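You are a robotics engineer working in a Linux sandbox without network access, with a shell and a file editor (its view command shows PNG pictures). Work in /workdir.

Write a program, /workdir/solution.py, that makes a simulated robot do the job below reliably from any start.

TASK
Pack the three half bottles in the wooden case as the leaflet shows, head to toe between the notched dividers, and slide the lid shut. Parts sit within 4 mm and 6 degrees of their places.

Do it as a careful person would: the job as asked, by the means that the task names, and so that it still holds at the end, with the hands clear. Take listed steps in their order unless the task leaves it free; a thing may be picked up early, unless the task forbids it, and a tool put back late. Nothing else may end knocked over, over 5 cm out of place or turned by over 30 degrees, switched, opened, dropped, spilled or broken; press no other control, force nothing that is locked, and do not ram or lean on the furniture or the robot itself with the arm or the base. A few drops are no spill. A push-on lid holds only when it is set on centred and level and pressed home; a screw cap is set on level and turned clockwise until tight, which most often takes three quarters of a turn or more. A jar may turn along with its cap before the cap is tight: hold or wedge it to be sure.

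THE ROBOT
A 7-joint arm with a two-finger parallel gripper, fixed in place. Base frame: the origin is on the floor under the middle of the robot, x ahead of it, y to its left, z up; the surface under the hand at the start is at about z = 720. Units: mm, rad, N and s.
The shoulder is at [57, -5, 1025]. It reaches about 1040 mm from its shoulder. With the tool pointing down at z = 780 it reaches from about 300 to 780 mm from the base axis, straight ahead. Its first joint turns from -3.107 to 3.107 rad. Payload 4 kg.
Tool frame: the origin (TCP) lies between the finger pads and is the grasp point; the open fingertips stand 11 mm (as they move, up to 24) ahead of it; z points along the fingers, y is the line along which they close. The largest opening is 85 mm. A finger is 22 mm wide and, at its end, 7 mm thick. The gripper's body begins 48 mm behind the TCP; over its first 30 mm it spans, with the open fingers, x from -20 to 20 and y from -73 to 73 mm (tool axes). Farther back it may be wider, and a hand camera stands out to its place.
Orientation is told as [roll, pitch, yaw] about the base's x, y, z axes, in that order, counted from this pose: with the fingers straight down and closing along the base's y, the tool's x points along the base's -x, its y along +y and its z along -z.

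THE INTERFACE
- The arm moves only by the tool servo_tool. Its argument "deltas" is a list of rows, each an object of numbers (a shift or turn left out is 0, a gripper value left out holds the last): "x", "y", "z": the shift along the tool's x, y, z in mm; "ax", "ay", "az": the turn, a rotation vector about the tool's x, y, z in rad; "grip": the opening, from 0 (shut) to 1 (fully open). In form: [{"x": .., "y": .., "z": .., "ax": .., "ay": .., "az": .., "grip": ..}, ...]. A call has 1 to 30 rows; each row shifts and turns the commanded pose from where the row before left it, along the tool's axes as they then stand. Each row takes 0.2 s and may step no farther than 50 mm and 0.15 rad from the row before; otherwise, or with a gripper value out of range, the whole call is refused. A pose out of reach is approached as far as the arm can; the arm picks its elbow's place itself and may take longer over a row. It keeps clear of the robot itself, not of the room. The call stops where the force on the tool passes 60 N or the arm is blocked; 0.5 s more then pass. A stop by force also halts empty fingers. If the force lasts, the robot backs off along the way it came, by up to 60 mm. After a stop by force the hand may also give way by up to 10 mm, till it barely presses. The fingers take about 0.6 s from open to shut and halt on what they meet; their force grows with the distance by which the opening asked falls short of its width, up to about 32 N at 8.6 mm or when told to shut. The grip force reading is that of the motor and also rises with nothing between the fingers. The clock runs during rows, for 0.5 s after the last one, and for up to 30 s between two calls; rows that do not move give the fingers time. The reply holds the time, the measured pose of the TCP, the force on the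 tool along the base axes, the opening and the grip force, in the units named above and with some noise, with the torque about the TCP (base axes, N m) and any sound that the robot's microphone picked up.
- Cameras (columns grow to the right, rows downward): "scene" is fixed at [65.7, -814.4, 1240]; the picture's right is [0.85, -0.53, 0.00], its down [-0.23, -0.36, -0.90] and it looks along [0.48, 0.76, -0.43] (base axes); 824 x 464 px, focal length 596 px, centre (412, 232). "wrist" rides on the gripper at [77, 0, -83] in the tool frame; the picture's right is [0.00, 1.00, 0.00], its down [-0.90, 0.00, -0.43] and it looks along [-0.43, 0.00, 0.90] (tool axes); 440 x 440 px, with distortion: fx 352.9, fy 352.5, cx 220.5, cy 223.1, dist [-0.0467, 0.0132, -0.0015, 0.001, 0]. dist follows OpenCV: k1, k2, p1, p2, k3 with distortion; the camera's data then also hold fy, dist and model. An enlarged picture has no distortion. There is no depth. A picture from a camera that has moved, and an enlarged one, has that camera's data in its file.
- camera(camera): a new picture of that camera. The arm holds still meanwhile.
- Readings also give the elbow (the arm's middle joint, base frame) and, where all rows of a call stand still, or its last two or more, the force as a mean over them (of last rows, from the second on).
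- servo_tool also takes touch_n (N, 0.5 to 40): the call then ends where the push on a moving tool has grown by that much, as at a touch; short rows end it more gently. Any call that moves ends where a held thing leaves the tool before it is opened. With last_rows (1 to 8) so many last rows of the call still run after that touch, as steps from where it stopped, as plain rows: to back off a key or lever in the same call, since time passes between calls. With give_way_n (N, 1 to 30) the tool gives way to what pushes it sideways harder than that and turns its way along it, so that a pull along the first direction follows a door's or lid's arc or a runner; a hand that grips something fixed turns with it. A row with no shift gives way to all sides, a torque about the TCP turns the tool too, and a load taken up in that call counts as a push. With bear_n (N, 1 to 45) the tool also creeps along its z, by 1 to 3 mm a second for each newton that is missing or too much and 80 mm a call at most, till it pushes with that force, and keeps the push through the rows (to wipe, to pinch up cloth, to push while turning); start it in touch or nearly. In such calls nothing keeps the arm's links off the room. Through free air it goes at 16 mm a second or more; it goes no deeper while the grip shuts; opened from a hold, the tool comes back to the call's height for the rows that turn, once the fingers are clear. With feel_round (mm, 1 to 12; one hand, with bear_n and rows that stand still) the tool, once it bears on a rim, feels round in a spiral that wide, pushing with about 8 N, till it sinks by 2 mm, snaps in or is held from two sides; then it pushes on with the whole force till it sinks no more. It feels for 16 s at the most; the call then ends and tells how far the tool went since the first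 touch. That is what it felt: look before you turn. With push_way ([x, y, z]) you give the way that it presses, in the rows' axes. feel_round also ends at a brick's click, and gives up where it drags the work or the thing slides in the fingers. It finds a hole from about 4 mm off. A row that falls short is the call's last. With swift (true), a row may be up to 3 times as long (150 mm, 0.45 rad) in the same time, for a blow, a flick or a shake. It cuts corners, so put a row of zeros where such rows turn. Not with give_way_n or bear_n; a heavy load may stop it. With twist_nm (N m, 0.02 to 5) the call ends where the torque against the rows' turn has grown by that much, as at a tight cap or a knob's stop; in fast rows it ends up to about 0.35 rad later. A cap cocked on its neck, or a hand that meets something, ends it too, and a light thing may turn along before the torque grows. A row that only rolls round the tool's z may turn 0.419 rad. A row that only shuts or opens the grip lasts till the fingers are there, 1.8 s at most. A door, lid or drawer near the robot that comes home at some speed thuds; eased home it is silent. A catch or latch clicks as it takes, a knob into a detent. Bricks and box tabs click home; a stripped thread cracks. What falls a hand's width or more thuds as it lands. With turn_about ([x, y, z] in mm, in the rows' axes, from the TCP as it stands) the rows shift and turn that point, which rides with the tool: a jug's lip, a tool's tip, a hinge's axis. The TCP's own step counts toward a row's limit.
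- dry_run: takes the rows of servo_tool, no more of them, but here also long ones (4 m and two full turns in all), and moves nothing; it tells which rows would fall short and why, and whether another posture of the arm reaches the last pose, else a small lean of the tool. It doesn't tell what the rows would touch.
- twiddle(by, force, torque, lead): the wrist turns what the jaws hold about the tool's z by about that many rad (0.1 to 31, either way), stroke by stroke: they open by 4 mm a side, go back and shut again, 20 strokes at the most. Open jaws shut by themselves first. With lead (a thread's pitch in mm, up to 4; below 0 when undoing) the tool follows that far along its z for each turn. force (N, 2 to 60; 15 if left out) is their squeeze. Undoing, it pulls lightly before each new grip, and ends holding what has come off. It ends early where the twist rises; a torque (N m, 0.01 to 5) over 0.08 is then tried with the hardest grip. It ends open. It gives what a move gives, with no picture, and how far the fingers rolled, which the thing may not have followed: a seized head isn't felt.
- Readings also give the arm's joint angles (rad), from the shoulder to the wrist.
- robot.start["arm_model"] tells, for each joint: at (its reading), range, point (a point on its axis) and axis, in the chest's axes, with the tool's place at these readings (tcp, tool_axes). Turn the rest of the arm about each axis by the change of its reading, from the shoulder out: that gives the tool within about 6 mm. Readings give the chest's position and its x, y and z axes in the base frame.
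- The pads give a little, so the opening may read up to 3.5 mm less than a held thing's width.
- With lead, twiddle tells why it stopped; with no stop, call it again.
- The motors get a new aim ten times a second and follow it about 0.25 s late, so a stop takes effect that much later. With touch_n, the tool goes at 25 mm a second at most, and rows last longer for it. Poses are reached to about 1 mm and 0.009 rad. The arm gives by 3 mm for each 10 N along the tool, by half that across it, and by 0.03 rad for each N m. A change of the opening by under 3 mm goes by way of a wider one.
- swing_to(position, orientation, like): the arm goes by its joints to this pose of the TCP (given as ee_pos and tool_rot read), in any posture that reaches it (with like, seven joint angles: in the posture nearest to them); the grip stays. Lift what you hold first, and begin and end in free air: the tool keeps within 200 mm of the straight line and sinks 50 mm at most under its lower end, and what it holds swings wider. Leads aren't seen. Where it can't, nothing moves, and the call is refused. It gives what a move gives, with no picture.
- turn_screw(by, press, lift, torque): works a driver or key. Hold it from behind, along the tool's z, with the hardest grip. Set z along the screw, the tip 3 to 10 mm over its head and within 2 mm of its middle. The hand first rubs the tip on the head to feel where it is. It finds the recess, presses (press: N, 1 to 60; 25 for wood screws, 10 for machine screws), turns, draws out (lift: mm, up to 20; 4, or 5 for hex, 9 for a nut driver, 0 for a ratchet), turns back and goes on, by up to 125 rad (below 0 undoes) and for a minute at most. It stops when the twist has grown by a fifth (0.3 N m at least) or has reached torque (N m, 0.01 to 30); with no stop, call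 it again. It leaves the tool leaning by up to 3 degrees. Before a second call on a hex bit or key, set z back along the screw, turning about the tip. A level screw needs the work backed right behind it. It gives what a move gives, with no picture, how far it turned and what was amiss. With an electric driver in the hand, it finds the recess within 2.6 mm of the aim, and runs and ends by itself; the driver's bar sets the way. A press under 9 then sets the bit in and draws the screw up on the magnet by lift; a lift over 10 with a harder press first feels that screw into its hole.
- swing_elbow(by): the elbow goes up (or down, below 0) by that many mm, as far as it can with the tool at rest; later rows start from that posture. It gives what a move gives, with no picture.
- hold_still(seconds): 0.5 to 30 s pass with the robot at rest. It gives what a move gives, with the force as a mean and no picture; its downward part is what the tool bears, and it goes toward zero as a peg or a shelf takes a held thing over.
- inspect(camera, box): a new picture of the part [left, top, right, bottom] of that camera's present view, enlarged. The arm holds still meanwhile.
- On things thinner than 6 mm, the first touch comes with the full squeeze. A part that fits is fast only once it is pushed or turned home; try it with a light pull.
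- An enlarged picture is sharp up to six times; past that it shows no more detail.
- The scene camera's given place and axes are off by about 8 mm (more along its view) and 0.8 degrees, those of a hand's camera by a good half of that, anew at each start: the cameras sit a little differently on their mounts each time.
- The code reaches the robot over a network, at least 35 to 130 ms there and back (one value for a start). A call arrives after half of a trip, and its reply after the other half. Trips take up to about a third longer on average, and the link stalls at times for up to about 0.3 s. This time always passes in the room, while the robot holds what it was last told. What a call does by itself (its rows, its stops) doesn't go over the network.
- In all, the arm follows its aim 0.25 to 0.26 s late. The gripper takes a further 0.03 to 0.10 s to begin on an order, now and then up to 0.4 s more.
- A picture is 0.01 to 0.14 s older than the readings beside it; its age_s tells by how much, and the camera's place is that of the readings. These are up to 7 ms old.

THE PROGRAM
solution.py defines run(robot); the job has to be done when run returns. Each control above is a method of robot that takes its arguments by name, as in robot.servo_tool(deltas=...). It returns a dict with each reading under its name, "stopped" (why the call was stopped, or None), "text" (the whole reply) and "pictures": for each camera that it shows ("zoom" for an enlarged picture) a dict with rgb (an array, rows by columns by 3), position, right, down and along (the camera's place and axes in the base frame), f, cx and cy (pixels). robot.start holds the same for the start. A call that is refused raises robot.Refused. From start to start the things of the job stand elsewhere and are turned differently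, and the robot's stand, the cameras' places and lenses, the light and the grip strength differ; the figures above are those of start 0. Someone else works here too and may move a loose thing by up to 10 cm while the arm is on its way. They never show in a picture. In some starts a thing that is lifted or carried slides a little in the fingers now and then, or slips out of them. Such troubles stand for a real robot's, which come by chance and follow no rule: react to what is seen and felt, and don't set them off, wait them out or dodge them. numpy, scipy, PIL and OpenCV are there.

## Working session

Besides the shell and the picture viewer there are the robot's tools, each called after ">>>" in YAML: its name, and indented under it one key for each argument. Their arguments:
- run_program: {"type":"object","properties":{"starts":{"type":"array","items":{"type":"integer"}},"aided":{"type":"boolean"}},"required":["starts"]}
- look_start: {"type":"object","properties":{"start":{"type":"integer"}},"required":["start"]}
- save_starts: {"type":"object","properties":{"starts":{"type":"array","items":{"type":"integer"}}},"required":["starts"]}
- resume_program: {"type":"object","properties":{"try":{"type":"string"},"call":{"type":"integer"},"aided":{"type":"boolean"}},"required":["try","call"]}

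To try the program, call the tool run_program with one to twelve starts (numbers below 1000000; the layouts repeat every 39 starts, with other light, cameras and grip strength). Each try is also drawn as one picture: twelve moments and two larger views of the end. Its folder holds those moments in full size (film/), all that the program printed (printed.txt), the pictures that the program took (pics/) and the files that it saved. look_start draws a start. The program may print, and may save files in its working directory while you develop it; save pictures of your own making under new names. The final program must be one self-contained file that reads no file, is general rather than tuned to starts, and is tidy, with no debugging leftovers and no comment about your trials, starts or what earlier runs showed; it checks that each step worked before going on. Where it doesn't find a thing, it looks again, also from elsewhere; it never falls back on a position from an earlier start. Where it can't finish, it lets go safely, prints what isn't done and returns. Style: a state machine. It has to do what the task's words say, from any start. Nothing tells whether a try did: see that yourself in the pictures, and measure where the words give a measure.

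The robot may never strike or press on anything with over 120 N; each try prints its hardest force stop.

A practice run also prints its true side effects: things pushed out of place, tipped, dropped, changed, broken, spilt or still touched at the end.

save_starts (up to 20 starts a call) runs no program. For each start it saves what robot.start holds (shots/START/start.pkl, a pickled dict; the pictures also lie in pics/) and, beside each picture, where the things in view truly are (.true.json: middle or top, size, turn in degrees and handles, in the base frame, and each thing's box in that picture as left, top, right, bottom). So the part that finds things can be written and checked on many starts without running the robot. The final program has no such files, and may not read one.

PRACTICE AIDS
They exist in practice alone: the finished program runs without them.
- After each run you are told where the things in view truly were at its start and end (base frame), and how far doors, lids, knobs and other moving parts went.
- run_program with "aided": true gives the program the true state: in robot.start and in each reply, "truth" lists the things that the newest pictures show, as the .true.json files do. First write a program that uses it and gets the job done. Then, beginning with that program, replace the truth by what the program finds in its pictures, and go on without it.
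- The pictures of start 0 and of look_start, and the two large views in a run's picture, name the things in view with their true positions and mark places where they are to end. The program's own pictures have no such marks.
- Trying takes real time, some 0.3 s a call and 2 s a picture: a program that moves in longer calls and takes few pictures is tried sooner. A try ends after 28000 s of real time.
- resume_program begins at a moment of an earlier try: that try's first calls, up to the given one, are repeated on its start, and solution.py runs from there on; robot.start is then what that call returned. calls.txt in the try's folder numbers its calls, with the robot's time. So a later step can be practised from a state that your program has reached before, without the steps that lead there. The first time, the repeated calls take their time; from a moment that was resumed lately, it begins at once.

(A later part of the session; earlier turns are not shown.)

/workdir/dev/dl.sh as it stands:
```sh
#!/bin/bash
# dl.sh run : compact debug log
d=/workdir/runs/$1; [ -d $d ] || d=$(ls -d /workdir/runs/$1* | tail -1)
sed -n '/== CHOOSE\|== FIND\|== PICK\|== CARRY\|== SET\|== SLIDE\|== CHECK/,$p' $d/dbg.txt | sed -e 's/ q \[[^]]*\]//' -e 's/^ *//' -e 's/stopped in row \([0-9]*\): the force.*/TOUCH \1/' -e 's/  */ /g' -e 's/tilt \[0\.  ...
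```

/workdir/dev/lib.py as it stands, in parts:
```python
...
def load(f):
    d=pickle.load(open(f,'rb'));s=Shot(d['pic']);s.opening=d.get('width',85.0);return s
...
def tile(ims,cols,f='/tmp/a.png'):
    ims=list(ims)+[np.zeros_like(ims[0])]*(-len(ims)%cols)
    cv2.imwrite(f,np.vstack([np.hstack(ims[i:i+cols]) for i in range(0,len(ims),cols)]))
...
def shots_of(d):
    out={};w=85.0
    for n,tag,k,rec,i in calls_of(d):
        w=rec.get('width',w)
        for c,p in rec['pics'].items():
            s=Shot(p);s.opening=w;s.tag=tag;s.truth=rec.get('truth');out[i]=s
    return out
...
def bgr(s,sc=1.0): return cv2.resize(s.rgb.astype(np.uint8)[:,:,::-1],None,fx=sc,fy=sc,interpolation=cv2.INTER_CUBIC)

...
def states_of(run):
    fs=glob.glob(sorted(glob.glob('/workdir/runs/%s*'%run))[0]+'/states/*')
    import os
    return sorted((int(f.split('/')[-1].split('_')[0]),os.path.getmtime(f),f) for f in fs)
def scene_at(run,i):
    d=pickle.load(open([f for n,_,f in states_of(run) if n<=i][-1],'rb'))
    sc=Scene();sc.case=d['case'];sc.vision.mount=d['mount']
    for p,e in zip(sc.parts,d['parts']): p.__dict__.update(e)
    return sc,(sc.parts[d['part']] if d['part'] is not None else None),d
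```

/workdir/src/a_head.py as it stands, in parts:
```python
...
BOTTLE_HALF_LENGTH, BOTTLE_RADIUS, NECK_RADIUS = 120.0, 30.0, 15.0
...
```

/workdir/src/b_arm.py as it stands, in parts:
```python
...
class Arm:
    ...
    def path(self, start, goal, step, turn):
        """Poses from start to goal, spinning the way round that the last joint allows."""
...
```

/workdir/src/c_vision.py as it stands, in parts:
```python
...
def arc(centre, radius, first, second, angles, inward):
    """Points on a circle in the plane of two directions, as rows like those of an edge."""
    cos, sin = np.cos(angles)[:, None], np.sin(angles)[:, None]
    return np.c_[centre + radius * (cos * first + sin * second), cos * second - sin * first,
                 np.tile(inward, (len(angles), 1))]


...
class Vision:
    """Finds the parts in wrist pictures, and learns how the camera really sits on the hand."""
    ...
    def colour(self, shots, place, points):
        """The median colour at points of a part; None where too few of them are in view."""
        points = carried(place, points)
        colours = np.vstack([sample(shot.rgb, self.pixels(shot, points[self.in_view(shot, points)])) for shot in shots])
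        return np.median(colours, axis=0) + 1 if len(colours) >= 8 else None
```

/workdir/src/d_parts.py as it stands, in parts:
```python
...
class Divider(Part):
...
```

>>> run_program:
  starts: [105,107,117,125,100,119,127,143,129,124,136,137]

```text
start 105: the program ran to its end; ended at 815 s after 369 calls; force stops 0; side effects: none; picture: runs/022_start105/film.png
truly, at the start (base frame, mm): wooden case middle [585.0, 152.0, 769.0], turned -81.0 degrees; wide notched divider middle [410.0, 450.0, 745.0], turned -90.0 degrees; wide notched divider middle [450.0, 450.0, 745.0], turned -90.0 degrees; narrow notched divider middle [410.0, -150.0, 745.0], turned -90.0 degrees; narrow notched divider middle [450.0, -147.0, 745.0], turned -90.0 degrees; red wine half bottle middle [684.0, 450.0, 763.0], turned 180.0 degrees; white wine half bottle middle [610.0, 450.0, 763.0], turned 0.0 degrees; rose wine half bottle middle [536.0, 450.0, 763.0], turned 180.0 degrees; sliding lid middle [617.0, -164.0, 757.0], turned -90.0 degrees
truly, at the end (base frame, mm): wooden case middle [585.0, 152.0, 769.0], turned -81.0 degrees; sliding lid middle [586.0, 146.0, 814.0], turned -81.0 degrees
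carry, white bottle: it left the fingers
The case is packed and shut.

start 107: the program ran to its end; ended at 1185 s after 368 calls; force stops 0; side effects: none; picture: runs/022_start107/film.png
truly, at the start (base frame, mm): wooden case middle [555.0, 13.0, 769.0], turned -178.0 degrees; wide notched divider middle [410.0, 300.0, 745.0], turned -90.0 degrees; wide notched divider middle [450.0, 300.0, 745.0], turned -90.0 degrees; narrow notched divider middle [410.0, -300.0, 745.0], turned -90.0 degrees; narrow notched divider middle [450.0, -300.0, 745.0], turned -90.0 degrees; red wine half bottle middle [684.0, 300.0, 763.0], turned 180.0 degrees; white wine half bottle middle [610.0, 300.0, 763.0], turned 0.0 degrees; rose wine half bottle middle [536.0, 300.0, 763.0], turned 180.0 degrees; sliding lid middle [617.0, -314.0, 757.0], turned -90.0 degrees
truly, at the end (base frame, mm): wooden case middle [556.0, 13.0, 769.0], turned -178.0 degrees; wide notched divider middle [635.0, 15.0, 745.0], turned 92.0 degrees; wide notched divider middle [450.0, 300.0, 745.0], turned -90.0 degrees; narrow notched divider middle [476.0, 11.0, 745.0], turned 92.0 degrees; narrow notched divider middle [450.0, -300.0, 745.0], turned -90.0 degrees; red wine half bottle middle [684.0, 300.0, 763.0], turned 180.0 degrees; white wine half bottle middle [610.0, 300.0, 763.0], turned 0.0 degrees; rose wine half bottle middle [559.0, -61.0, 763.0], turned 92.0 degrees; sliding lid middle [617.0, -314.0, 757.0], turned -90.0 degrees
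search, rose bottle: it is not to be seen
search, rose bottle: it is not to be seen
Not packed: rose bottle, red bottle, white bottle, upper dark divider, upper pale divider, lid.

start 117: the program ran to its end; ended at 765 s after 331 calls; force stops 0; side effects: none; picture: runs/022_start117/film.png
truly, at the start (base frame, mm): wooden case middle [565.0, 5.0, 769.0], turned 178.0 degrees; wide notched divider middle [410.0, 300.0, 745.0], turned -90.0 degrees; wide notched divider middle [450.0, 300.0, 745.0], turned -90.0 degrees; narrow notched divider middle [410.0, -300.0, 745.0], turned -90.0 degrees; narrow notched divider middle [450.0, -300.0, 745.0], turned -90.0 degrees; red wine half bottle middle [684.0, 300.0, 763.0], turned 180.0 degrees; white wine half bottle middle [610.0, 300.0, 763.0], turned 0.0 degrees; rose wine half bottle middle [536.0, 300.0, 763.0], turned 180.0 degrees; sliding lid middle [617.0, -314.0, 757.0], turned -90.0 degrees
truly, at the end (base frame, mm): wooden case middle [567.0, 5.0, 769.0], turned 178.0 degrees; sliding lid middle [561.0, 4.0, 814.0], turned 178.0 degrees
The case is packed and shut.

start 125: the program ran to its end; ended at 788 s after 356 calls; force stops 0; side effects: none; picture: runs/022_start125/film.png
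truly, at the start (base frame, mm): wooden case middle [687.0, -6.0, 769.0], turned -93.0 degrees; wide notched divider middle [510.0, 300.0, 745.0], turned -90.0 degrees; wide notched divider middle [550.0, 300.0, 745.0], turned -90.0 degrees; narrow notched divider middle [510.0, -300.0, 745.0], turned -90.0 degrees; narrow notched divider middle [550.0, -300.0, 745.0], turned -90.0 degrees; red wine half bottle middle [784.0, 300.0, 763.0], turned 180.0 degrees; white wine half bottle middle [710.0, 300.0, 763.0], turned 0.0 degrees; rose wine half bottle middle [636.0, 300.0, 763.0], turned 180.0 degrees; sliding lid middle [717.0, -314.0, 757.0], turned -90.0 degrees
truly, at the end (base frame, mm): wooden case middle [687.0, -7.0, 769.0], turned -93.0 degrees; sliding lid middle [688.0, -12.0, 814.0], turned -93.0 degrees; leaflet middle [955.0, 99.0, 853.0], turned -93.0 degrees
The case is packed and shut.

start 100: the program ran to its end; ended at 775 s after 349 calls; force stops 0; side effects: none; picture: runs/022_start100/film.png
truly, at the start (base frame, mm): wooden case middle [551.0, 153.0, 769.0], turned -90.0 degrees; wide notched divider middle [410.0, 450.0, 745.0], turned -90.0 degrees; wide notched divider middle [450.0, 450.0, 745.0], turned -90.0 degrees; narrow notched divider middle [410.0, -150.0, 745.0], turned -90.0 degrees; narrow notched divider middle [450.0, -150.0, 745.0], turned -90.0 degrees; red wine half bottle middle [684.0, 450.0, 763.0], turned 180.0 degrees; white wine half bottle middle [610.0, 450.0, 763.0], turned 0.0 degrees; rose wine half bottle middle [536.0, 450.0, 763.0], turned 180.0 degrees; sliding lid middle [617.0, -164.0, 757.0], turned -90.0 degrees
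truly, at the end (base frame, mm): wooden case middle [551.0, 152.0, 769.0], turned -90.0 degrees; sliding lid middle [551.0, 146.0, 814.0], turned -90.0 degrees
The case is packed and shut.

start 119: the program ran to its end; ended at 999 s after 444 calls; force stops 0; side effects: none; picture: runs/022_start119/film.png
truly, at the start (base frame, mm): wooden case middle [685.0, 51.0, 769.0], turned -95.0 degrees; wide notched divider middle [510.0, 350.0, 745.0], turned -90.0 degrees; wide notched divider middle [550.0, 350.0, 745.0], turned -90.0 degrees; narrow notched divider middle [510.0, -250.0, 745.0], turned -90.0 degrees; narrow notched divider middle [550.0, -250.0, 745.0], turned -90.0 degrees; red wine half bottle middle [784.0, 350.0, 763.0], turned 180.0 degrees; white wine half bottle middle [710.0, 350.0, 763.0], turned 0.0 degrees; rose wine half bottle middle [636.0, 350.0, 763.0], turned 180.0 degrees; sliding lid middle [717.0, -264.0, 757.0], turned -90.0 degrees
truly, at the end (base frame, mm): wooden case middle [598.0, 93.0, 769.0], turned -81.0 degrees; sliding lid middle [599.0, 88.0, 814.0], turned -81.0 degrees
seat_bottle, white bottle: it met something on the way down
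The case is packed and shut.

start 127: the program ran to its end; ended at 968 s after 431 calls; force stops 0; side effects: none; picture: runs/022_start127/film.png
truly, at the start (base frame, mm): wooden case middle [622.0, 152.0, 769.0], turned -96.0 degrees; wide notched divider middle [460.0, 450.0, 745.0], turned -90.0 degrees; wide notched divider middle [500.0, 450.0, 745.0], turned -90.0 degrees; narrow notched divider middle [460.0, -150.0, 745.0], turned -90.0 degrees; narrow notched divider middle [500.0, -150.0, 745.0], turned -90.0 degrees; red wine half bottle middle [734.0, 450.0, 763.0], turned 180.0 degrees; white wine half bottle middle [660.0, 450.0, 763.0], turned 0.0 degrees; rose wine half bottle middle [586.0, 450.0, 763.0], turned 180.0 degrees; sliding lid middle [667.0, -164.0, 757.0], turned -90.0 degrees
truly, at the end (base frame, mm): wooden case middle [622.0, 154.0, 769.0], turned -96.0 degrees; sliding lid middle [621.0, 146.0, 814.0], turned -96.0 degrees; leaflet middle [916.0, 201.0, 853.0], turned -87.0 degrees
The case is packed and shut.

start 143: the program ran to its end; ended at 858 s after 368 calls; force stops 0; side effects: none; picture: runs/022_start143/film.png
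truly, at the start (base frame, mm): wooden case middle [544.0, 108.0, 769.0], turned 87.0 degrees; wide notched divider middle [410.0, 400.0, 745.0], turned -90.0 degrees; wide notched divider middle [450.0, 400.0, 745.0], turned -90.0 degrees; narrow notched divider middle [410.0, -200.0, 745.0], turned -90.0 degrees; narrow notched divider middle [450.0, -200.0, 745.0], turned -90.0 degrees; red wine half bottle middle [684.0, 400.0, 763.0], turned 180.0 degrees; white wine half bottle middle [610.0, 400.0, 763.0], turned 0.0 degrees; rose wine half bottle middle [536.0, 400.0, 763.0], turned 180.0 degrees; sliding lid middle [617.0, -214.0, 757.0], turned -90.0 degrees
truly, at the end (base frame, mm): wooden case middle [545.0, 107.0, 769.0], turned 87.0 degrees; sliding lid middle [545.0, 112.0, 814.0], turned 87.0 degrees
carry, lower dark divider: it left the fingers
The case is packed and shut.

start 129: the program ran to its end; ended at 760 s after 344 calls; force stops 0; side effects: none; picture: runs/022_start129/film.png
truly, at the start (base frame, mm): wooden case middle [517.0, 62.0, 769.0], turned -90.0 degrees; wide notched divider middle [360.0, 350.0, 745.0], turned -90.0 degrees; wide notched divider middle [400.0, 350.0, 745.0], turned -90.0 degrees; narrow notched divider middle [360.0, -250.0, 745.0], turned -90.0 degrees; narrow notched divider middle [400.0, -250.0, 745.0], turned -90.0 degrees; red wine half bottle middle [634.0, 350.0, 763.0], turned 180.0 degrees; white wine half bottle middle [560.0, 350.0, 763.0], turned 0.0 degrees; rose wine half bottle middle [486.0, 350.0, 763.0], turned 180.0 degrees; sliding lid middle [567.0, -264.0, 757.0], turned -90.0 degrees
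truly, at the end (base frame, mm): wooden case middle [517.0, 61.0, 769.0], turned -90.0 degrees; sliding lid middle [516.0, 55.0, 814.0], turned -90.0 degrees; leaflet middle [825.0, 53.0, 853.0], turned -90.0 degrees
slot_divider, lower dark divider: it left the fingers
carry, lower pale divider: it left the fingers
The case is packed and shut.

start 124: the program ran to its end; ended at 742 s after 327 calls; force stops 0; side effects: none; picture: runs/022_start124/film.png
truly, at the start (base frame, mm): wooden case middle [551.0, 5.0, 769.0], turned -91.0 degrees; wide notched divider middle [410.0, 300.0, 745.0], turned -90.0 degrees; wide notched divider middle [450.0, 300.0, 745.0], turned -90.0 degrees; narrow notched divider middle [410.0, -300.0, 745.0], turned -90.0 degrees; narrow notched divider middle [450.0, -300.0, 745.0], turned -90.0 degrees; red wine half bottle middle [684.0, 300.0, 763.0], turned 180.0 degrees; white wine half bottle middle [610.0, 300.0, 763.0], turned 0.0 degrees; rose wine half bottle middle [536.0, 300.0, 763.0], turned 180.0 degrees; sliding lid middle [617.0, -314.0, 757.0], turned -90.0 degrees
truly, at the end (base frame, mm): wooden case middle [551.0, 6.0, 769.0], turned -91.0 degrees; sliding lid middle [551.0, 0.0, 814.0], turned -91.0 degrees
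The case is packed and shut.

start 136: the program ran to its end; ended at 874 s after 394 calls; force stops 0; side effects: none; picture: runs/022_start136/film.png
truly, at the start (base frame, mm): wooden case middle [643.0, 45.0, 769.0], turned -91.0 degrees; wide notched divider middle [510.0, 350.0, 745.0], turned -90.0 degrees; wide notched divider middle [550.0, 350.0, 745.0], turned -90.0 degrees; narrow notched divider middle [510.0, -250.0, 745.0], turned -90.0 degrees; narrow notched divider middle [550.0, -250.0, 745.0], turned -90.0 degrees; red wine half bottle middle [784.0, 350.0, 763.0], turned 180.0 degrees; white wine half bottle middle [710.0, 350.0, 763.0], turned 0.0 degrees; rose wine half bottle middle [636.0, 350.0, 763.0], turned 180.0 degrees; sliding lid middle [717.0, -264.0, 757.0], turned -90.0 degrees
truly, at the end (base frame, mm): wooden case middle [643.0, 45.0, 769.0], turned -91.0 degrees; sliding lid middle [642.0, 39.0, 814.0], turned -91.0 degrees
carry, white bottle: the arm fell short: out of reach
put_back, white bottle: the arm fell short: out of reach
The case is packed and shut.

start 137: the program ran to its end; ended at 874 s after 398 calls; force stops 0; side effects: none; picture: runs/022_start137/film.png
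truly, at the start (base frame, mm): wooden case middle [635.0, 147.0, 769.0], turned -83.0 degrees; wide notched divider middle [460.0, 450.0, 745.0], turned -90.0 degrees; wide notched divider middle [500.0, 450.0, 745.0], turned -90.0 degrees; narrow notched divider middle [460.0, -150.0, 745.0], turned -90.0 degrees; narrow notched divider middle [500.0, -150.0, 745.0], turned -90.0 degrees; red wine half bottle middle [734.0, 450.0, 763.0], turned 180.0 degrees; white wine half bottle middle [660.0, 450.0, 763.0], turned 0.0 degrees; rose wine half bottle middle [586.0, 450.0, 763.0], turned 180.0 degrees; sliding lid middle [667.0, -164.0, 757.0], turned -90.0 degrees
truly, at the end (base frame, mm): wooden case middle [636.0, 149.0, 769.0], turned -83.0 degrees; sliding lid middle [636.0, 143.0, 814.0], turned -83.0 degrees
The case is packed and shut.
```

```bash
cd /workdir; cp -r src src_022
dev/dl.sh 022_start107 | sed -n '/FIND rose/,$p' | head -90 | cut -c1-170
```

```text
== FIND rose bottle call 89 t 212.5 real 501 cpu 39
send 90 t 216.2 [474. 300.2 958.7] [-0.005, 0.405, 3.136] F [0.4, 0.1, 0.3] T [0.04, -0.04, 0.03] w 85.2 0.0 
fit rose bottle [536.5 299.3 763. ] yaw -89.97 share 0.89/160 wk 0.66 d [ 0.1 -0.3 -0. ] [0. 0. 0.]
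fit rose bottle [536.5 299.3 763. ] yaw -89.97 share 0.89/160 wk 0.66 d [ 0. 0. -0.] [0. 0. 0.]
roll rose bottle was 0.00 seen 0.00 (0.96)
== PLAN rose bottle call 91 t 216.2 real 507 cpu 39
== PICK rose bottle call 91 t 216.2 real 507 cpu 40
way SEAT_BOTTLE cost 0.33 [-20. -3.1 7.9] z [ 0.37 0. -0.93] [ 0.01 -0.37 -0.93] to [558.7 -61.1 762.9] yaw -178.08 tilt [0. 0.]
send 92 t 222.1 [515. 319. 878.] [0.382, -0.002, -1.571] F [0.1, 0.4, -0.8] T [0.02, -0.01, -0.03] w 85.2 0.0 
send 93 t 223.4 [515. 319.1 878. ] [0.382, -0.002, -1.571] F [-1.3, -0.4, -0.1] T [-0.04, 0.02, -0.02] w 69.1 0.0 
fit rose bottle [537.1 299.1 763. ] yaw -89.87 share 0.78/158 wk 0.74 d [ 0.2 0.6 -0. ] [0. 0. 0.1]
send 95 t 228.1 [526. 319.2 790. ] [0.382, -0.002, -1.571] F [-0.6, 0.4, -1.3] T [-0.01, 0.01, 0.02] w 69.1 0.1 
settle 0 [-0.5 -0. 1.3] [2. 2. 2.]
send 96 t 228.9 [526. 319. 791.2] [0.382, -0.002, -1.571] F [0.9, -0.3, -0.5] T [0.0, 0.0, 0.01] w 69.1 0.0 
settle 1 [-0.5 0.2 0.1] [2. 2. 2.]
send 97 t 231.8 [533.7 318.9 770.9] [0.382, -0.002, -1.571] F [-0.1, 0.1, -0.2] T [0.0, -0.02, -0.03] w 69.1 0.0 
settle 0 [-0. 0.3 -0. ] [2. 2. 2.]
send 98 t 233.5 [533.9 318.5 770.9] [0.379, 0.003, -1.564] F [-2.4, -2.0, 0.2] T [0.27, -0.02, 0.14] w 60.2 41.2 
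== CARRY rose bottle call 99 t 233.5 real 530 cpu 40
send 100 t 235.7 [533.7 318.6 795.3] [0.381, -0.002, -1.564] F [0.0, -0.1, -7.2] T [-0.01, -0.03, 0.0] w 60.2 41.2 
send 101 t 238.2 [534.1 318.8 887. ] [0.372, 0.002, -1.564] F [0.3, -0.4, -7.1] T [-0.07, 0.01, -0.02] w 60.2 41.3 
send 102 t 242.4 [577.4 -56.6 883.3] [0.38, 0.004, -3.11] F [0.2, 0.1, -6.0] T [0.02, 0.1, -0.01] w 60.2 41.6 
== SEAT_BOTTLE rose bottle call 102 t 242.4 real 540 cpu 40
settle 0 [ 0.8 -0.8 0.1] [-0. 6. 1.]
send 103 t 248.3 [577.1 -56.8 782.6] [0.38, 0.004, -3.108] F [0.5, 0.0, -7.2] T [0.04, 0.04, -0.03] w 60.2 41.1 
settle 0 [ 1.1 -0.5 0.3] [-0. 6. -1.]
send 104 t 249.1 [578.5 -57.1 782.5] [0.375, -0.005, -3.108] F [0.1, -0.5, -7.2] T [0.03, 0.02, -0.03] w 60.2 41.3 
settle 1 [-0.2 -0.3 0.2] [-5. -3. -1.]
send 105 t 253.0 [578.3 -57.3 771.1] [0.377, 0.002, -3.11] F [0.9, -0.1, -4.6] T [0.03, -0.05, 0.06] w 60.2 41.7 TOUCH 16
at [-0.1 -0.1 0.2] [-0.2 0.2 -0.1]
send 106 t 254.0 [578.4 -57.3 771.4] [0.377, 0.002, -3.11] F [-0.5, 0.0, 0.7] T [0.03, 0.01, 0.02] w 65.3 0.1 
send 107 t 255.8 [578.2 -47.1 793.7] [0.375, 0.002, -3.11] F [0.1, -0.2, -0.2] T [-0.02, -0.04, 0.0] w 65.3 0.0 
send 108 t 257.9 [576.8 -21.3 858.5] [0.377, 0.002, -3.11] F [0.2, 0.0, 1.0] T [0.0, 0.0, -0.03] w 65.3 0.0 
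send 109 t 259.1 [576.8 -21.4 859.2] [0.377, 0.002, -3.11] F [-0.2, 0.1, 0.2] T [-0.04, 0.02, -0.02] w 85.0 0.0 
== CHECK rose bottle call 109 t 259.1 real 558 cpu 40
send 110 t 262.6 [ 502.3 66.8 1030. ] [0.0, 0.347, -3.14] F [0.5, 0.3, 0.9] T [-0.02, -0.01, -0.03] w 85.0 0.1 
send 112 t 265.0 [ 500. -42.5 1030.1] [0.0, 0.347, -3.14] F [0.4, 0.0, 0.3] T [-0.03, 0.04, -0.02] w 85.0 0.1 
fit case [556.3 12.6 719.4] yaw -178.07 share 0.99/678 wk 0.98 d [-0.1 0.2 0. ] [0. 0. 0.]
fit rose bottle [559.5 -61.6 762.1] yaw -179.12 tilt [1.7 0. ] share 0.80/311 wk 0.72 d [-0.7 0.3 -0.8] [-0. -1.7 -1.1]
fit rose bottle [559.5 -61.6 762.1] yaw -179.12 tilt [1.7 0. ] share 0.80/311 wk 0.72 d [-0.7 0.3 -0.8] [-0. -1.7 -1.1]
== FIND rose bottle call 113 t 265.0 real 566 cpu 40
send 114 t 267.5 [494.7 -60.7 957.3] [0.0, 0.405, 3.136] F [0.0, 0.4, 1.0] T [0.0, 0.03, 0.03] w 85.0 0.0 
fit rose bottle [559.3 -60.7 763. ] yaw -178.55 share 0.76/160 wk 0.63 d [-0.5 -0.4 0. ] [ 0. 0. -0.4]
== SEARCH rose bottle call 115 t 267.5 real 569 cpu 40
send 116 t 272.3 [ 516.9 -102.7 1058.5] [-0.152, 0.002, 1.571] F [-0.2, -0.3, -0.2] T [-0.03, 0.0, 0.03] w 85.0 0.1 
send 118 t 277.3 [ 434.2 -63.6 1035.5] [-0.019, 0.6, 3.135] F [0.1, -0.3, 0.2] T [0.01, -0.01, -0.02] w 85.0 0.0 
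send 120 t 279.7 [ 545.5 -61.9 1062.8] [0.003, 0.201, 3.14] F [0.2, -0.4, -0.5] T [0.0, -0.03, -0.01] w 85.0 0.2 
send 122 t 284.5 [ 515.1 -19. 1058.3] [0.145, 0.002, -1.571] F [0.4, 0.2, -0.1] T [0.02, 0.01, 0.03] w 85.0 0.1 
fit rose bottle [559.2 -60.8 763.1] yaw -178.55 tilt [-0.1 0. ] share 0.75/640 wk 0.66 d [-0.4 -0.3 -0.3] [ 0. -0.2 -0.4]
fit rose bottle [559.2 -60.8 763.1] yaw -178.55 tilt [-0.1 0. ] share 0.75/640 wk 0.66 d [-0.3 -0.3 -0.3] [ 0. -0.2 -0.4]
fit rose bottle [558.8 -56.4 762.6] yaw -178.31 tilt [ 2.1 -0. ] share 0.37/640 wk 0.20 d [ 0.3 -0.4 -0.5] [-0. -2.2 0.2]
fit rose bottle [559.5 -60.8 762.9] yaw -178.60 tilt [0.6 0. ] share 0.83/640 wk 0.79 d [-0.3 -4. -0.3] [ 0. -0.7 -0.1]
fit rose bottle [559.2 -60.8 763.1] yaw -178.55 tilt [-0.1 0. ] share 0.75/640 wk 0.66 d [-0. -0. 4.] [ 0. -0. -0.]
fit rose bottle [559.2 -60.8 763.1] yaw -178.55 tilt [-0.1 0. ] share 0.75/640 wk 0.66 d [-0. -0. -4.] [ 0. -0. -0.]
fit rose bottle [559.2 -60.8 763.1] yaw -178.55 tilt [ -0.1 -14.2] share 0.75/640 wk 0.66 d [0. 0. 0.] [0. 0. 0.]
fit rose bottle [559.2 -60.8 763.1] yaw -178.55 tilt [-0.1 14.2] share 0.75/640 wk 0.66 d [0. 0. 0.] [ 0. 0. -0.]
fit rose bottle [558.9 -57. 764.6] yaw -179.03 tilt [0.6 0. ] share 0.37/640 wk 0.24 d [0.5 0.2 1.8] [-0. 0. -0.4]
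fit rose bottle [559.8 -60.8 762.8] yaw -178.60 tilt [0.9 0. ] share 0.83/640 wk 0.79 d [-0.3 -4. -0.1] [-0. -0.3 0. ]
fit rose bottle [559.2 -60.8 763.1] yaw -178.55 tilt [-0.1 0. ] share 0.75/640 wk 0.66 d [ 0.3 -0. 4.3] [0. 0.7 0.1]
fit rose bottle [559.2 -60.8 763.1] yaw -178.55 tilt [-0.1 0. ] share 0.75/640 wk 0.66 d [ 0.3 -0. -3.7] [0. 0.7 0.1]
fit rose bottle [559.2 -60.8 763.1] yaw -178.55 tilt [ -0.1 -14.2] share 0.75/640 wk 0.66 d [ 0.3 -0.1 0.3] [0. 0.7 0.2]
fit rose bottle [559.2 -60.8 763.1] yaw -178.55 tilt [-0.1 14.2] share 0.75/640 wk 0.66 d [0.3 0. 0.3] [ 0. 0.7 -0.1]
fit rose bottle [558.8 -56.4 762.6] yaw -178.31 tilt [ 2.1 -0. ] share 0.37/640 wk 0.20 d [ 0.3 -0.4 -0.5] [-0. -2.2 0.2]
fit rose bottle [559.5 -60.8 762.9] yaw -178.60 tilt [0.6 0. ] share 0.83/640 wk 0.79 d [-0.3 -4. -0.3] [ 0. -0.7 -0.1]
fit rose bottle [559.2 -60.8 763.1] yaw -178.55 tilt [-0.1 0. ] share 0.75/640 wk 0.66 d [-0. -0. 4.] [ 0. -0. -0.]
fit rose bottle [559.2 -60.8 763.1] yaw -178.55 tilt [-0.1 0. ] share 0.75/640 wk 0.66 d [-0. -0. -4.] [ 0. -0. -0.]
fit rose bottle [559.2 -60.8 763.1] yaw -178.55 tilt [ -0.1 -14.2] share 0.75/640 wk 0.66 d [-0. 0. -0.] [ 0. -0. -0.]
fit rose bottle [559.2 -60.8 763.1] yaw -178.55 tilt [-0.1 14.2] share 0.75/640 wk 0.66 d [-0. -0. -0.] [ 0. -0. 0.]
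fit rose bottle [558.9 -57. 764.6] yaw -179.03 tilt [0.6 0. ] share 0.37/640 wk 0.24 d [0.5 0.2 1.8] [-0. 0. -0.4]
fit rose bottle [559.8 -60.8 762.8] yaw -178.60 tilt [0.9 0. ] share 0.83/640 wk 0.79 d [-0.3 -4. -0.1] [-0. -0.3 0. ]
fit rose bottle [559.2 -60.8 763.1] yaw -178.55 tilt [-0.1 0. ] share 0.75/640 wk 0.66 d [ 0.3 -0. 4.3] [0. 0.7 0.1]
fit rose bottle [559.2 -60.8 763.1] yaw -178.55 tilt [-0.1 0. ] share 0.75/640 wk 0.66 d [ 0.3 -0. -3.7] [0. 0.7 0.1]
fit rose bottle [559.2 -60.8 763.1] yaw -178.55 tilt [ -0.1 -14.2] share 0.75/640 wk 0.66 d [ 0.3 -0.1 0.3] [0. 0.7 0.2]
fit rose bottle [559.2 -60.8 763.1] yaw -178.55 tilt [-0.1 14.2] share 0.75/640 wk 0.66 d [0.3 0. 0.3] [ 0. 0.7 -0.1]
fit rose bottle [559.2 -60.8 763.1] yaw -178.55 tilt [-0.1 0. ] share 0.75/640 wk 0.66 d [-0.8 -0.6 -2.9] [ 0. 0.1 -0.7]
fit rose bottle [551.2 -66.2 908.9] yaw 177.81 tilt [19.4 0.2] share 0.27/626 wk 0.27 d [5.7 1.7 5.5] [-0. -3.8 -0.9]
fit rose bottle [559.9 -68.5 781.7] yaw 177.23 tilt [-10.3 0.4] share 0.40/640 wk 0.33 d [ 3.9 0.8 -7.5] [-0. -5.7 1.9]
fit rose bottle [620.6 -59.4 760.5] yaw 1.24 tilt [-2.4 0.1] share 0.67/454 wk 0.58 d [ 1. -1.1 2.6] [ 0. -5.6 1.2]
fit rose bottle [558.7 -73.6 762.4] yaw 173.76 tilt [ 0.9 -0. ] share 0.40/607 wk 0.34 d [-0.2 -0.7 -3.6] [-0. -0.9 1.9]
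fit rose bottle [607.9 -58.3 769.9] yaw 178.94 tilt [16.2 -0. ] share 0.38/583 wk 0.31 d [-2.5 0.1 -3.5] [-0. -0.4 0.2]
fit rose bottle [578.7 -60.7 762.6] yaw 10.97 tilt [-5.6 0.1] share 0.34/576 wk 0.33 d [ 1.7 0.6 -3.1] [ 0. -2.4 0.7]
fit rose bottle [ 492.9 -103.2 771.9] yaw -0.11 tilt [-0.4 -0. ] share 0.33/455 wk 0.30 d [ 1.7 -0.1 -2.1] [-0. 0.4 -0.1]
fit rose bottle [694. -66.1 898.1] yaw -4.38 tilt [-17.5 -1.3] share 0.29/223 wk 0.27 d [ 2.2 -7.8 -3.4] [-0.1 1.8 -4.2]
fit rose bottle [ 507.5 -100.5 778.5] yaw 1.27 tilt [ 3.9 -0. ] share 0.38/524 wk 0.34 d [ 0.2 -0.6 -3.5] [-0. -3.9 1.3]
fit rose bottle [559.8 -56.2 774.8] yaw -176.17 tilt [-5.7 -1. ] share 0.46/640 wk 0.44 d [ 3.6 4.5 -14.8] [ -0. -10.3 -5.2]
fit rose bottle [491.2 -78.1 765. ] yaw 4.62 tilt [11.7 0.4] share 0.40/551 wk 0.40 d [ 0.1 2.6 -1. ] [ 0. -3.7 -2.2]
fit rose bottle [ 629.7 -161.5 740.9] yaw -5.71 tilt [ 2.2 -0. ] share 0.27/393 wk 0.22 d [ 4.5 -3.6 -9.1] [ 0. -2.2 0.2]
fit rose bottle [550.6 146.4 843.1] yaw -6.23 tilt [5.4 0.2] share 0.51/261 wk 0.48 d [ 1.6 3.1 -2.9] [ 0. -5.4 -3.7]
fit rose bottle [ 620.4 -213.2 737.2] yaw 1.26 tilt [4.9 0.2] share 0.43/334 wk 0.33 d [ 3.9 -8. -12.8] [ 0.1 -4.9 -2.2]
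fit rose bottle [541.1 163.9 819. ] yaw -169.16 tilt [ 2.9 -0.1] share 0.46/183 wk 0.42 d [ 1.2 -1.5 -3. ] [ 0. -2.9 5.2]
```

```bash
cd /workdir && dev/dl.sh 022_start119 | grep -B32 -A50 '!!' | cut -c1-170; echo ------; grep -B14 -A16 '!!' runs/022_start136/dbg.txt | cut -c1-220
```

```text
fit rose bottle [759.1 43. 763.6] yaw -95.41 share 0.69/320 wk 0.65 d [0.1 0.7 0. ] [0. 0. 0.1]
fit red bottle [611.2 57.9 763.2] yaw -95.10 tilt [ 0.4 -0. ] share 0.89/320 wk 0.84 d [-0.5 0.1 -0.3] [-0. -0.4 0.4]
fit red bottle [611.2 57.9 763.2] yaw -95.10 tilt [ 0.4 -0. ] share 0.89/320 wk 0.84 d [-0.5 0.1 -0.3] [-0. -0.4 0.4]
fit red bottle [611.1 57.9 763. ] yaw -95.12 share 0.88/320 wk 0.85 d [-0. -0. 0.] [ 0. 0. -0.]
roll red bottle was -0.01 seen -0.04 (0.84)
== PLAN red bottle call 253 t 581.1 real 909 cpu 70
== FIND white bottle call 253 t 581.1 real 909 cpu 70
send 254 t 585.3 [572.7 350.2 958.1] [-0.002, 0.391, 3.138] F [0.2, -1.0, -0.4] T [-0.01, 0.01, 0.0] w 85.0 0.1 
fit white bottle [635.3 349.3 763. ] yaw -89.78 share 0.81/160 wk 0.59 d [ 0.7 -0.5 -0. ] [0. 0. 0.]
fit white bottle [635.3 349.3 763. ] yaw -89.78 share 0.81/160 wk 0.59 d [ 0. -0. 0.] [0. 0. 0.]
roll white bottle was 0.20 seen 0.20 (0.90)
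== PLAN white bottle call 255 t 585.3 real 914 cpu 70
== PICK white bottle call 255 t 585.3 real 928 cpu 78
way SEAT_BOTTLE cost 1.64 [-54. -1.7 8.3] z [ 0.2 0. -0.98] [ 0. 0. -1.] to [684.7 50.3 763.6] yaw 84.48 tilt [ 0. -11.4]
send 256 t 598.9 [624.5 402.7 881.6] [0.204, 0.002, -1.567] F [-0.3, 0.6, -0.3] T [-0.02, -0.03, 0.03] w 85.0 0.2 
send 257 t 600.1 [624.5 402.7 881.7] [0.204, 0.002, -1.567] F [0.2, 0.0, 1.2] T [0.02, 0.01, 0.01] w 69.2 0.1 
fit white bottle [635.7 349.1 763. ] yaw -89.82 share 0.76/160 wk 0.73 d [ 0.2 0.4 -0. ] [ 0. 0. -0.]
send 259 t 605.0 [629.4 403.3 793.6] [0.201, -0.005, -1.567] F [-0.5, 0.5, 0.0] T [0.02, -0.01, -0.01] w 69.2 0.0 
settle 0 [-0.1 -0.1 -0.7] [ 5. 1. -0.]
send 260 t 608.0 [633.7 403.3 771.1] [0.201, -0.007, -1.567] F [-0.2, -0.4, -0.1] T [0.02, -0.01, -0.06] w 69.2 0.0 
settle 0 [-0. -0.1 0.2] [ 7. 1. -0.]
send 261 t 609.8 [634. 403.4 771.5] [0.201, -0.005, -1.568] F [-0.8, 0.6, -0.3] T [0.02, -0.06, -0.01] w 59.6 20.7 
== CARRY white bottle call 262 t 609.8 real 946 cpu 79
send 263 t 611.9 [634.4 402.4 794.9] [0.201, 0.0, -1.567] F [0.0, 0.2, -6.8] T [0.17, 0.01, 0.0] w 59.6 20.9 
send 264 t 614.3 [635.1 405.7 888.1] [0.201, -0.009, -1.567] F [0.3, -0.1, -5.8] T [0.18, -0.01, -0.01] w 59.6 20.8 
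send 265 t 621.0 [674.3 7. 890.7] [0.009, -0.009, 1.565] F [-0.3, 0.0, -6.4] T [-0.23, 0.01, 0.01] w 59.6 21.3 
send 266 t 622.4 [675.8 -4.6 889.7] [0.002, -0.005, 1.473] F [0.3, -0.3, -6.0] T [-0.16, 0.03, 0.01] w 59.6 21.1 
== SEAT_BOTTLE white bottle call 266 t 622.4 real 962 cpu 79
settle 0 [3.6 1. 0.1] [ 2. -2. 1.]
send 267 t 623.2 [679.9 -3.4 889.4] [0.002, -0.005, 1.473] F [0.0, 0.5, -6.3] T [-0.13, 0.04, 0.0] w 59.6 20.9 
settle 1 [-0.5 -0.2 0.4] [ 2. -2. 1.]
send 268 t 624.8 [680.3 -5.5 880.5] [0.002, -0.01, 1.475] F [-0.9, 0.1, -5.3] T [-0.03, -0.05, 0.01] w 59.6 20.6 TOUCH 5
!! it met something on the way down
== RECOVER white bottle call 268 t 624.8 real 966 cpu 79
== PUT_BACK white bottle call 269 t 624.8 real 968 cpu 79
send 270 t 627.1 [680.7 -5.5 910.1] [0.0, -0.012, 1.475] F [0.0, -0.7, -6.8] T [-0.15, 0.0, 0.0] w 59.6 21.0 
send 271 t 633.9 [634.8 392. 885.4] [0.192, 0.002, -1.66] F [0.4, -1.2, -7.1] T [0.16, 0.0, 0.0] w 59.6 20.2 
send 272 t 635.4 [634. 405. 884.7] [0.196, -0.009, -1.566] F [-0.2, 0.4, -6.6] T [0.17, 0.07, -0.02] w 59.6 21.5 
settle 0 [-0.4 -1.7 -0.1] [ 2. -4. -3.]
send 273 t 636.2 [634. 401.9 884.6] [0.196, -0.009, -1.567] F [-0.5, -0.5, -5.7] T [0.19, 0.03, 0.0] w 59.6 20.6 
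settle 1 [-0.4 1.4 -0. ] [ 2. -4. -2.]
send 274 t 637.0 [633.5 404. 884.8] [0.196, -0.009, -1.566] F [0.0, -0.4, -7.0] T [0.19, -0.03, 0.01] w 59.6 20.4 
settle 2 [ 0.1 -0.7 -0.2] [ 2. -4. -3.]
send 275 t 642.9 [632.7 402.8 786.1] [0.197, -0.016, -1.566] F [0.2, -0.4, -2.3] T [-0.08, 0.04, 0.01] w 59.6 20.4 
settle 0 [ 0.9 0.6 -3.5] [ 9. -3. -3.]
send 276 t 643.7 [633. 405.3 783.6] [0.197, 0.002, -1.563] F [-0.6, 2.2, -1.0] T [0.08, 0.03, -0.04] w 59.6 20.8 
settle 1 [ 0.4 -2.1 -0. ] [-9. -3. -6.]
send 277 t 644.5 [632.8 405.3 783.6] [0.202, 0.0, -1.562] F [-0.6, 4.9, -2.0] T [0.17, -0.01, -0.04] w 59.6 20.7 
settle 2 [ 0.5 -2.1 -0.1] [-7. 2. -7.]
send 278 t 645.4 [632.7 405.3 783.6] [0.204, 0.0, -1.562] F [0.7, 7.3, -1.1] T [0.15, -0.08, -0.04] w 59.6 20.6 
settle 3 [ 0.6 -2.1 -0.1] [-7. 4. -7.]
send 279 t 646.2 [632.6 405.2 783.6] [0.204, 0.002, -1.561] F [1.0, 10.2, -1.2] T [0.06, -0.11, -0.09] w 59.6 21.0 
settle 4 [ 0.7 -2. -0. ] [-9. 4. -8.]
send 280 t 647.0 [632.2 404.3 783.9] [0.203, 0.002, -1.557] F [0.7, 10.8, -1.0] T [0.06, -0.05, -0.04] w 59.6 20.9 
settle 5 [ 0.8 -1.1 -0.3] [ -9. 3. -12.]
send 281 t 648.9 [632.2 404.4 783.6] [0.204, 0.007, -1.557] F [-0.6, 1.4, -1.6] T [0.19, -0.04, 0.01] w 59.6 20.6 TOUCH 6
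at [-1.2 -0.8 11.8] [0.2 0.8 0.7]
send 282 t 650.1 [632.5 404.4 783.7] [0.204, 0.009, -1.557] F [0.4, 0.0, -0.5] T [-0.01, -0.01, 0.0] w 65.7 0.1 
send 283 t 651.7 [627. 404.1 809. ] [0.204, 0.009, -1.557] F [-0.9, -0.7, 0.1] T [-0.01, 0.01, 0.01] w 65.7 0.1 
send 284 t 653.8 [614.1 403. 877.1] [0.204, 0.006, -1.556] F [-1.2, -0.4, 0.0] T [-0.02, 0.03, -0.02] w 65.7 0.0 
send 285 t 655.0 [614.1 403. 877. ] [0.204, 0.006, -1.556] F [0.2, -0.5, 0.4] T [0.02, 0.02, 0.0] w 85.2 0.1 
== CHECK white bottle call 285 t 655.0 real 1019 cpu 79
send 286 t 659.8 [ 627.5 105.5 1030.8] [0.001, 0.349, 3.142] F [0.8, -0.2, 0.0] T [-0.02, -0.03, 0.01] w 85.2 0.0 
send 288 t 662.2 [ 629.5 -5.5 1030.7] [0.002, 0.35, -3.141] F [1.0, -0.3, -0.4] T [0.02, -0.02, 0.01] w 85.2 0.0 
fit case [686.3 48.9 720.1] yaw -91.53 share 0.12/665 wk 0.08 d [1.2 1.7 0. ] [0. 0. 4.]
fit case [597.2 92.9 719.8] yaw -81.35 share 1.00/620 wk 0.99 d [-0.8 -0.9 -0.2] [0. 0. 0.9]
fit case [596.2 99. 719.8] yaw 98.64 share 0.76/616 wk 0.49 d [ 4.4 1.2 -0.2] [ 0. 0. -0.4]
fit case [594.1 92. 725.6] yaw -171.36 share 0.80/618 wk 0.63 d [1.5 0. 5.6] [ 0. 0. -1.1]
fit case [597.8 95.8 718.4] yaw 8.67 share 0.78/622 wk 0.56 d [-2.6 1.4 -1.6] [0. 0. 0.4]
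fit case [597.2 92.9 720.1] yaw -81.33 share 0.99/620 wk 0.99 d [ 0. -0. 0.] [0. 0. 0.]
fit case [598.2 95.1 720.1] yaw 8.79 share 0.48/622 wk 0.34 d [1.3 2. 0. ] [0. 0. 0.1]
fit case [596.2 98.9 720.1] yaw 98.65 share 0.79/616 wk 0.56 d [ 6.1 0. -0. ] [ 0. 0. -0.]
fit case [594.8 94.6 720.1] yaw -171.31 share 0.56/621 wk 0.34 d [ 2.1 -2. 0. ] [0. 0. 0.]
send 290 t 666.6 [ 542.2 148.8 1030.4] [0.002, 0.351, 3.142] F [-0.6, 0.1, -0.8] T [0.01, 0.0, -0.01] w 85.2 0.0 
send 292 t 668.9 [ 541.8 37.5 1029.3] [0.002, 0.351, 3.142] F [-0.4, -0.6, 0.1] T [0.02, -0.04, -0.03] w 85.2 0.1 
fit case [597.5 93.1 720.1] yaw -81.33 share 0.94/637 wk 0.90 d [-0.2 0.3 -0. ] [ 0. 0. -0.]
fit rose bottle [670.5 104.6 763.6] yaw -80.67 share 0.68/320 wk 0.65 d [-0.4 -0. 0. ] [0. 0. 0.7]
fit red bottle [523.8 81.7 763.6] yaw -80.46 share 0.82/319 wk 0.74 d [ 0.2 -0.5 -0. ] [0. 0. 0.9]
fit white bottle [596.2 93.4 763.3] yaw 98.17 tilt [11.2 0. ] share 0.29/320 wk 0.23 d [ 0.5 1.2 -0.3] [ -0. -11.3 -0.5]
fit white bottle [597.7 93.6 765.4] yaw 98.51 tilt [-1.8 -0. ] share 0.30/320 wk 0.27 d [ 0.5 -0.3 1.8] [ 0. 1.8 -0.2]
== FIND white bottle call 293 t 668.9 real 1036 cpu 81
== SEARCH white bottle call 293 t 668.9 real 1036 cpu 81
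send 294 t 673.9 [ 593.5 309.2 1059.6] [-0.149, -0.008, 1.569] F [-0.1, -0.7, -0.7] T [-0.01, -0.02, 0.0] w 85.2 0.0 
------
    fit white bottle [710.8 350.8 763. ] yaw 89.79 tilt [0. 0.] share 0.83/118 wk 0.67 d [-0.  -0.3 -0. ] [ 0.   0.  -0.1]
      send 123 t 290.9 [700.2 337.1 790.7] [0.408, -0.18, -1.653] F [0.5, 0.0, 0.9] T [0.0, 0.0, -0.04] w 69.4 0.0 q [ 0.6  1.1 -0.1  0.9  0.6  1.   0.6] 
      settle 0 [-1.2 -0.2 -0.2] [-4.  1.  1.]
      send 124 t 291.7 [699.2 337.7 790.9] [0.41, -0.18, -1.653] F [0.2, 0.3, 0.1] T [0.0, 0.02, -0.03] w 69.4 0.2 q [ 0.6  1.1 -0.1  0.9  0.6  1.   0.6] 
      settle 1 [-0.2 -0.8 -0.4] [-4.  3.  0.]
      send 125 t 294.7 [708.2 331.4 770.3] [0.408, -0.18, -1.653] F [0.3, 0.5, -0.5] T [0.01, 0.01, 0.01] w 69.4 0.1 q [ 0.6  1.1 -0.1  0.9  0.6  0.9  0.6] 
      settle 0 [-0.8  1.1  0.3] [-4.  1.  1.]
      send 126 t 296.3 [707.3 331.7 770.1] [0.406, -0.18, -1.651] F [-2.3, -0.4, 0.2] T [0.05, 0.02, 0.0] w 60.0 38.4 q [ 0.6  1.1 -0.1  0.9  0.6  0.9  0.6] 
      picture, call 127
== CARRY white bottle call 127 t 296.3 real 638 cpu 56
      send 128 t 298.4 [707.  331.9 795.1] [0.406, -0.18, -1.651] F [0.2, 0.5, -7.1] T [0.07, 0.0, -0.01] w 60.0 38.6 q [ 0.6  1.1 -0.1  0.9  0.6  1.   0.6] 
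      send 129 t 300.7 [708.5 331.7 884. ] [0.406, -0.18, -1.651] F [-0.7, 0.2, -5.9] T [0.07, 0.02, 0.0] w 60.0 38.9 q [ 0.6  1.  -0.1  0.8  0.5  1.2  0.7] 
      send 130 t 306.6 [593.4 319.1 889.5] [0.265, -0.187, 2.508] F [-0.7, -0.1, -6.7] T [-0.01, -0.03, 0.03] w 60.0 38.8 q [ 0.5  1.3 -0.1  0.1  0.1  2.1 -1.1] 
      send 131 t 307.7 [592.2 318.2 889.6] [0.267, -0.185, 2.48] F [0.2, 0.0, -7.3] T [-0.06, -0.02, 0.01] w 60.0 38.7 q [ 0.5  1.3 -0.1  0.2  0.1  2.  -1.2] 
!! the arm fell short: out of reach
== RECOVER white bottle call 131 t 307.7 real 651 cpu 56
      picture, call 132
== PUT_BACK white bottle call 132 t 307.7 real 652 cpu 56
      send 133 t 310.1 [588.2 316.  917.8] [0.26, -0.182, 2.482] F [-0.1, 0.7, -7.0] T [-0.05, -0.04, 0.0] w 60.0 38.8 q [ 0.5  1.3 -0.1  0.1  0.1  2.1 -1.2] 
      send 134 t 312.8 [611.8 306.1 907.2] [0.316, -0.18, -2.96] F [0.1, -0.3, -5.7] T [0.04, -0.05, 0.02] w 60.0 38.9 q [ 0.6  1.3  0.   0.   0.2  2.1 -0.3] 
!! the arm fell short: out of reach
== RECOVER white bottle call 134 t 312.8 real 659 cpu 56
      picture, call 135
== PUT_BACK white bottle call 135 t 312.8 real 660 cpu 56
      send 136 t 315.4 [604.6 301.4 933.7] [0.316, -0.181, -2.96] F [-0.6, -0.3, -7.1] T [0.03, -0.02, -0.02] w 60.0 39.0 q [ 0.6  1.2  0.   0.1  0.2  2.1 -0.3] 
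      send 137 t 320.1 [708.3 333.  885.2] [0.406, -0.183, -1.647] F [-0.2, -0.7, -7.2] T [0.01, 0.02, -0.03] w 60.0 38.7 q [ 0.6  1.  -0.1  0.8  0.5  1.1  0.7] 
      settle 0 [-0.6 -1.6  0. ] [ 2. -1. -4.]
      send 138 t 320.9 [707.6 330.9 884.2] [0.406, -0.183, -1.647] F [0.0, -0.2, -6.4] T [0.05, 0.01, -0.03] w 60.0 38.7 q [ 0.6  1.  -0.1  0.8  0.5  1.1  0.7] 
      settle 1 [0.1 0.5 1. ] [ 2. -1. -4.]
      send 139 t 321.6 [708.5 330.3 885.2] [0.406, -0.183, -1.647] F [0.3, 0.8, -6.8] T [0.03, 0.01, 0.0] w 60.0 38.1 q [ 0.6  1.  -0.1  0.8  0.5  1.1  0.7] 
      settle 2 [-0.8  1.1  0. ] [ 2. -1. -4.]
      send 140 t 327.4 [707.2 331.9 781. ] [0.406, -0.185, -1.647] F [0.4, -1.1, -7.5] T [0.05, 0.02, 0.02] w 60.0 38.6 q [ 0.6  1.1 -0.   0.9  0.5  1.   0.6] 
      settle 0 [ 0.5 -0.5  1.1] [ 4. -1. -4.]
      send 141 t 328.1 [706.4 332.4 782.2] [0.406, -0.183, -1.647] F [-0.2, -0.5, -7.9] T [0.08, 0.04, -0.01] w 60.0 38.5 q [ 0.6  1.1 -0.   0.9  0.5  1.   0.6] 
      settle 1 [ 1.3 -1.  -0.1] [ 2. -1. -4.]
      send 142 t 328.9 [707.9 331.8 782. ] [0.406, -0.183, -1.647] F [0.6, 0.2, -6.7] T [0.07, 0.03, -0.02] w 60.0 38.3 q [ 0.6  1.1 -0.   0.9  0.5  1.   0.6] 
      settle 2 [-0.2 -0.4  0.1] [ 2. -1. -4.]
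```

```bash
cd /workdir && cat > /tmp/c.py <<'E'
exec(open('/workdir/dev/lib.py').read())
import os,re
capsule = np.vstack([arc(x * X, NECK_RADIUS, Z, Y, np.linspace(-0.7, 0.7, 5), X)[:, :3] for x in np.linspace(72, 114, 8)])
body = np.vstack([arc(x * X, 30, Z, Y, np.linspace(-0.7, 0.7, 5), X)[:, :3] for x in np.r_[np.linspace(-110, -78, 6),14,20,25]])
R=[];ims=[]
for d in sorted(glob.glob('runs/019*')+glob.glob('runs/020*')+glob.glob('runs/022*')):
    run=os.path.basename(d)
    if len(glob.glob(d+'*'))>1 and sorted(glob.glob(d+'*'))[0]!=d: continue
    S=shots_of(run);st=states_of(run)
    for (n0,_,f0),(n,_,f) in zip(st,st[1:]):
        if not f.endswith('PLAN.pkl') or n==n0: continue
        D=pickle.load(open(f,'rb'));p=D['parts'][D['part']]
        v=Vision();v.mount=D['mount']
        ids=[i for i in S if n0<i<=n][-4:]
        if not ids: continue
        if 'bottle' in p['name']:
            c=v.colour([S[i] for i in ids],p['pose'],capsule);b=v.colour([S[i] for i in ids],p['pose'],body)
            R.append((p['name'][:4],run,n,f0.split('_')[-1][:-4],c,b))
        elif 'divider' in p['name']:
            q=Divider(p['name'].split()[1],p['name'].startswith('lower'))
            c=v.colour([S[i] for i in ids],p['pose'],[(x + dx, 0, z) for x in q.lands for dx in (-6, 0, 6) for z in (8, 17)])
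            R.append((p['name'].split()[1],run,n,f0.split('_')[-1][:-4],c,c))
pickle.dump(R,open('/tmp/col.pkl','wb'))
for k in ('rose','red ','whit','dark','pale'):
  for j in (4,5):
    C=np.array([r[j] for r in R if r[0]==k and r[j] is not None])
    print(k,j,len(C),'R',np.percentile(C[:,0],[0,5,50,100]).round(),'g/r',np.percentile(C[:,1]/C[:,0],[0,5,50,95,100]).round(2),'b/r',np.percentile(C[:,2]/C[:,0],[0,5,50,95,100]).round(2),'b/g',np.percentile(C[:,2]/C[:,1],[0,5,50,95,100]).round(2))
S=shots_of('022_start107');sc,part,d=scene_at('022_start107',113)
for ids in ([91],[111,113],[115]): print(ids,sc.vision.colour([S[i] for i in ids],part.pose if ids[0]>100 else part.home,capsule))
tile([bgr(S[i],1.3) for i in (91,113,115)],3)
E
python3 /tmp/c.py
```

```text
rose 4 104 R [172. 185. 215. 255.] g/r [0.86 0.87 0.91 1.   1.01] b/r [0.76 0.78 0.86 0.98 1.  ] b/g [0.88 0.89 0.94 0.98 1.02]
rose 5 104 R [ 71.  78. 104. 161.] g/r [0.53 0.54 0.59 0.64 0.68] b/r [0.32 0.36 0.43 0.48 0.55] b/g [0.6  0.65 0.7  0.78 0.84]
red  4 170 R [141. 162. 202. 247.] g/r [0.11 0.13 0.25 0.33 0.38] b/r [0.09 0.11 0.23 0.31 0.35] b/g [0.77 0.82 0.93 1.01 1.08]
red  5 170 R [15. 19. 27. 50.] g/r [0.72 0.78 0.87 0.99 1.06] b/r [0.29 0.35 0.59 0.71 0.78] b/g [0.39 0.44 0.67 0.78 0.82]
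whit 4 93 R [ 83.  92. 144. 219.] g/r [0.62 0.65 0.69 0.77 0.84] b/r [0.12 0.13 0.16 0.25 0.29] b/g [0.18 0.2  0.23 0.33 0.37]
whit 5 93 R [ 56.  61.  84. 198.] g/r [0.66 0.68 0.77 0.84 0.9 ] b/r [0.34 0.36 0.53 0.63 0.69] b/g [0.51 0.52 0.68 0.74 0.84]
dark 4 167 R [ 28.  32. 123. 181.] g/r [0.42 0.46 0.49 0.55 0.62] b/r [0.19 0.22 0.29 0.37 0.46] b/g [0.44 0.46 0.6  0.67 0.74]
dark 5 167 R [ 28.  32. 123. 181.] g/r [0.42 0.46 0.49 0.55 0.62] b/r [0.19 0.22 0.29 0.37 0.46] b/g [0.44 0.46 0.6  0.67 0.74]
pale 4 151 R [133. 159. 195. 251.] g/r [0.68 0.7  0.77 0.84 0.91] b/r [0.34 0.38 0.44 0.5  0.6 ] b/g [0.49 0.53 0.56 0.61 0.66]
pale 5 151 R [133. 159. 195. 251.] g/r [0.68 0.7  0.77 0.84 0.91] b/r [0.34 0.38 0.44 0.5  0.6 ] b/g [0.49 0.53 0.56 0.61 0.66]
[91] [242.04959 223.83359 207.25168]
[111, 113] [179.99918 154.5383  131.2367 ]
[115] [168.0184  138.25851 115.01668]
```

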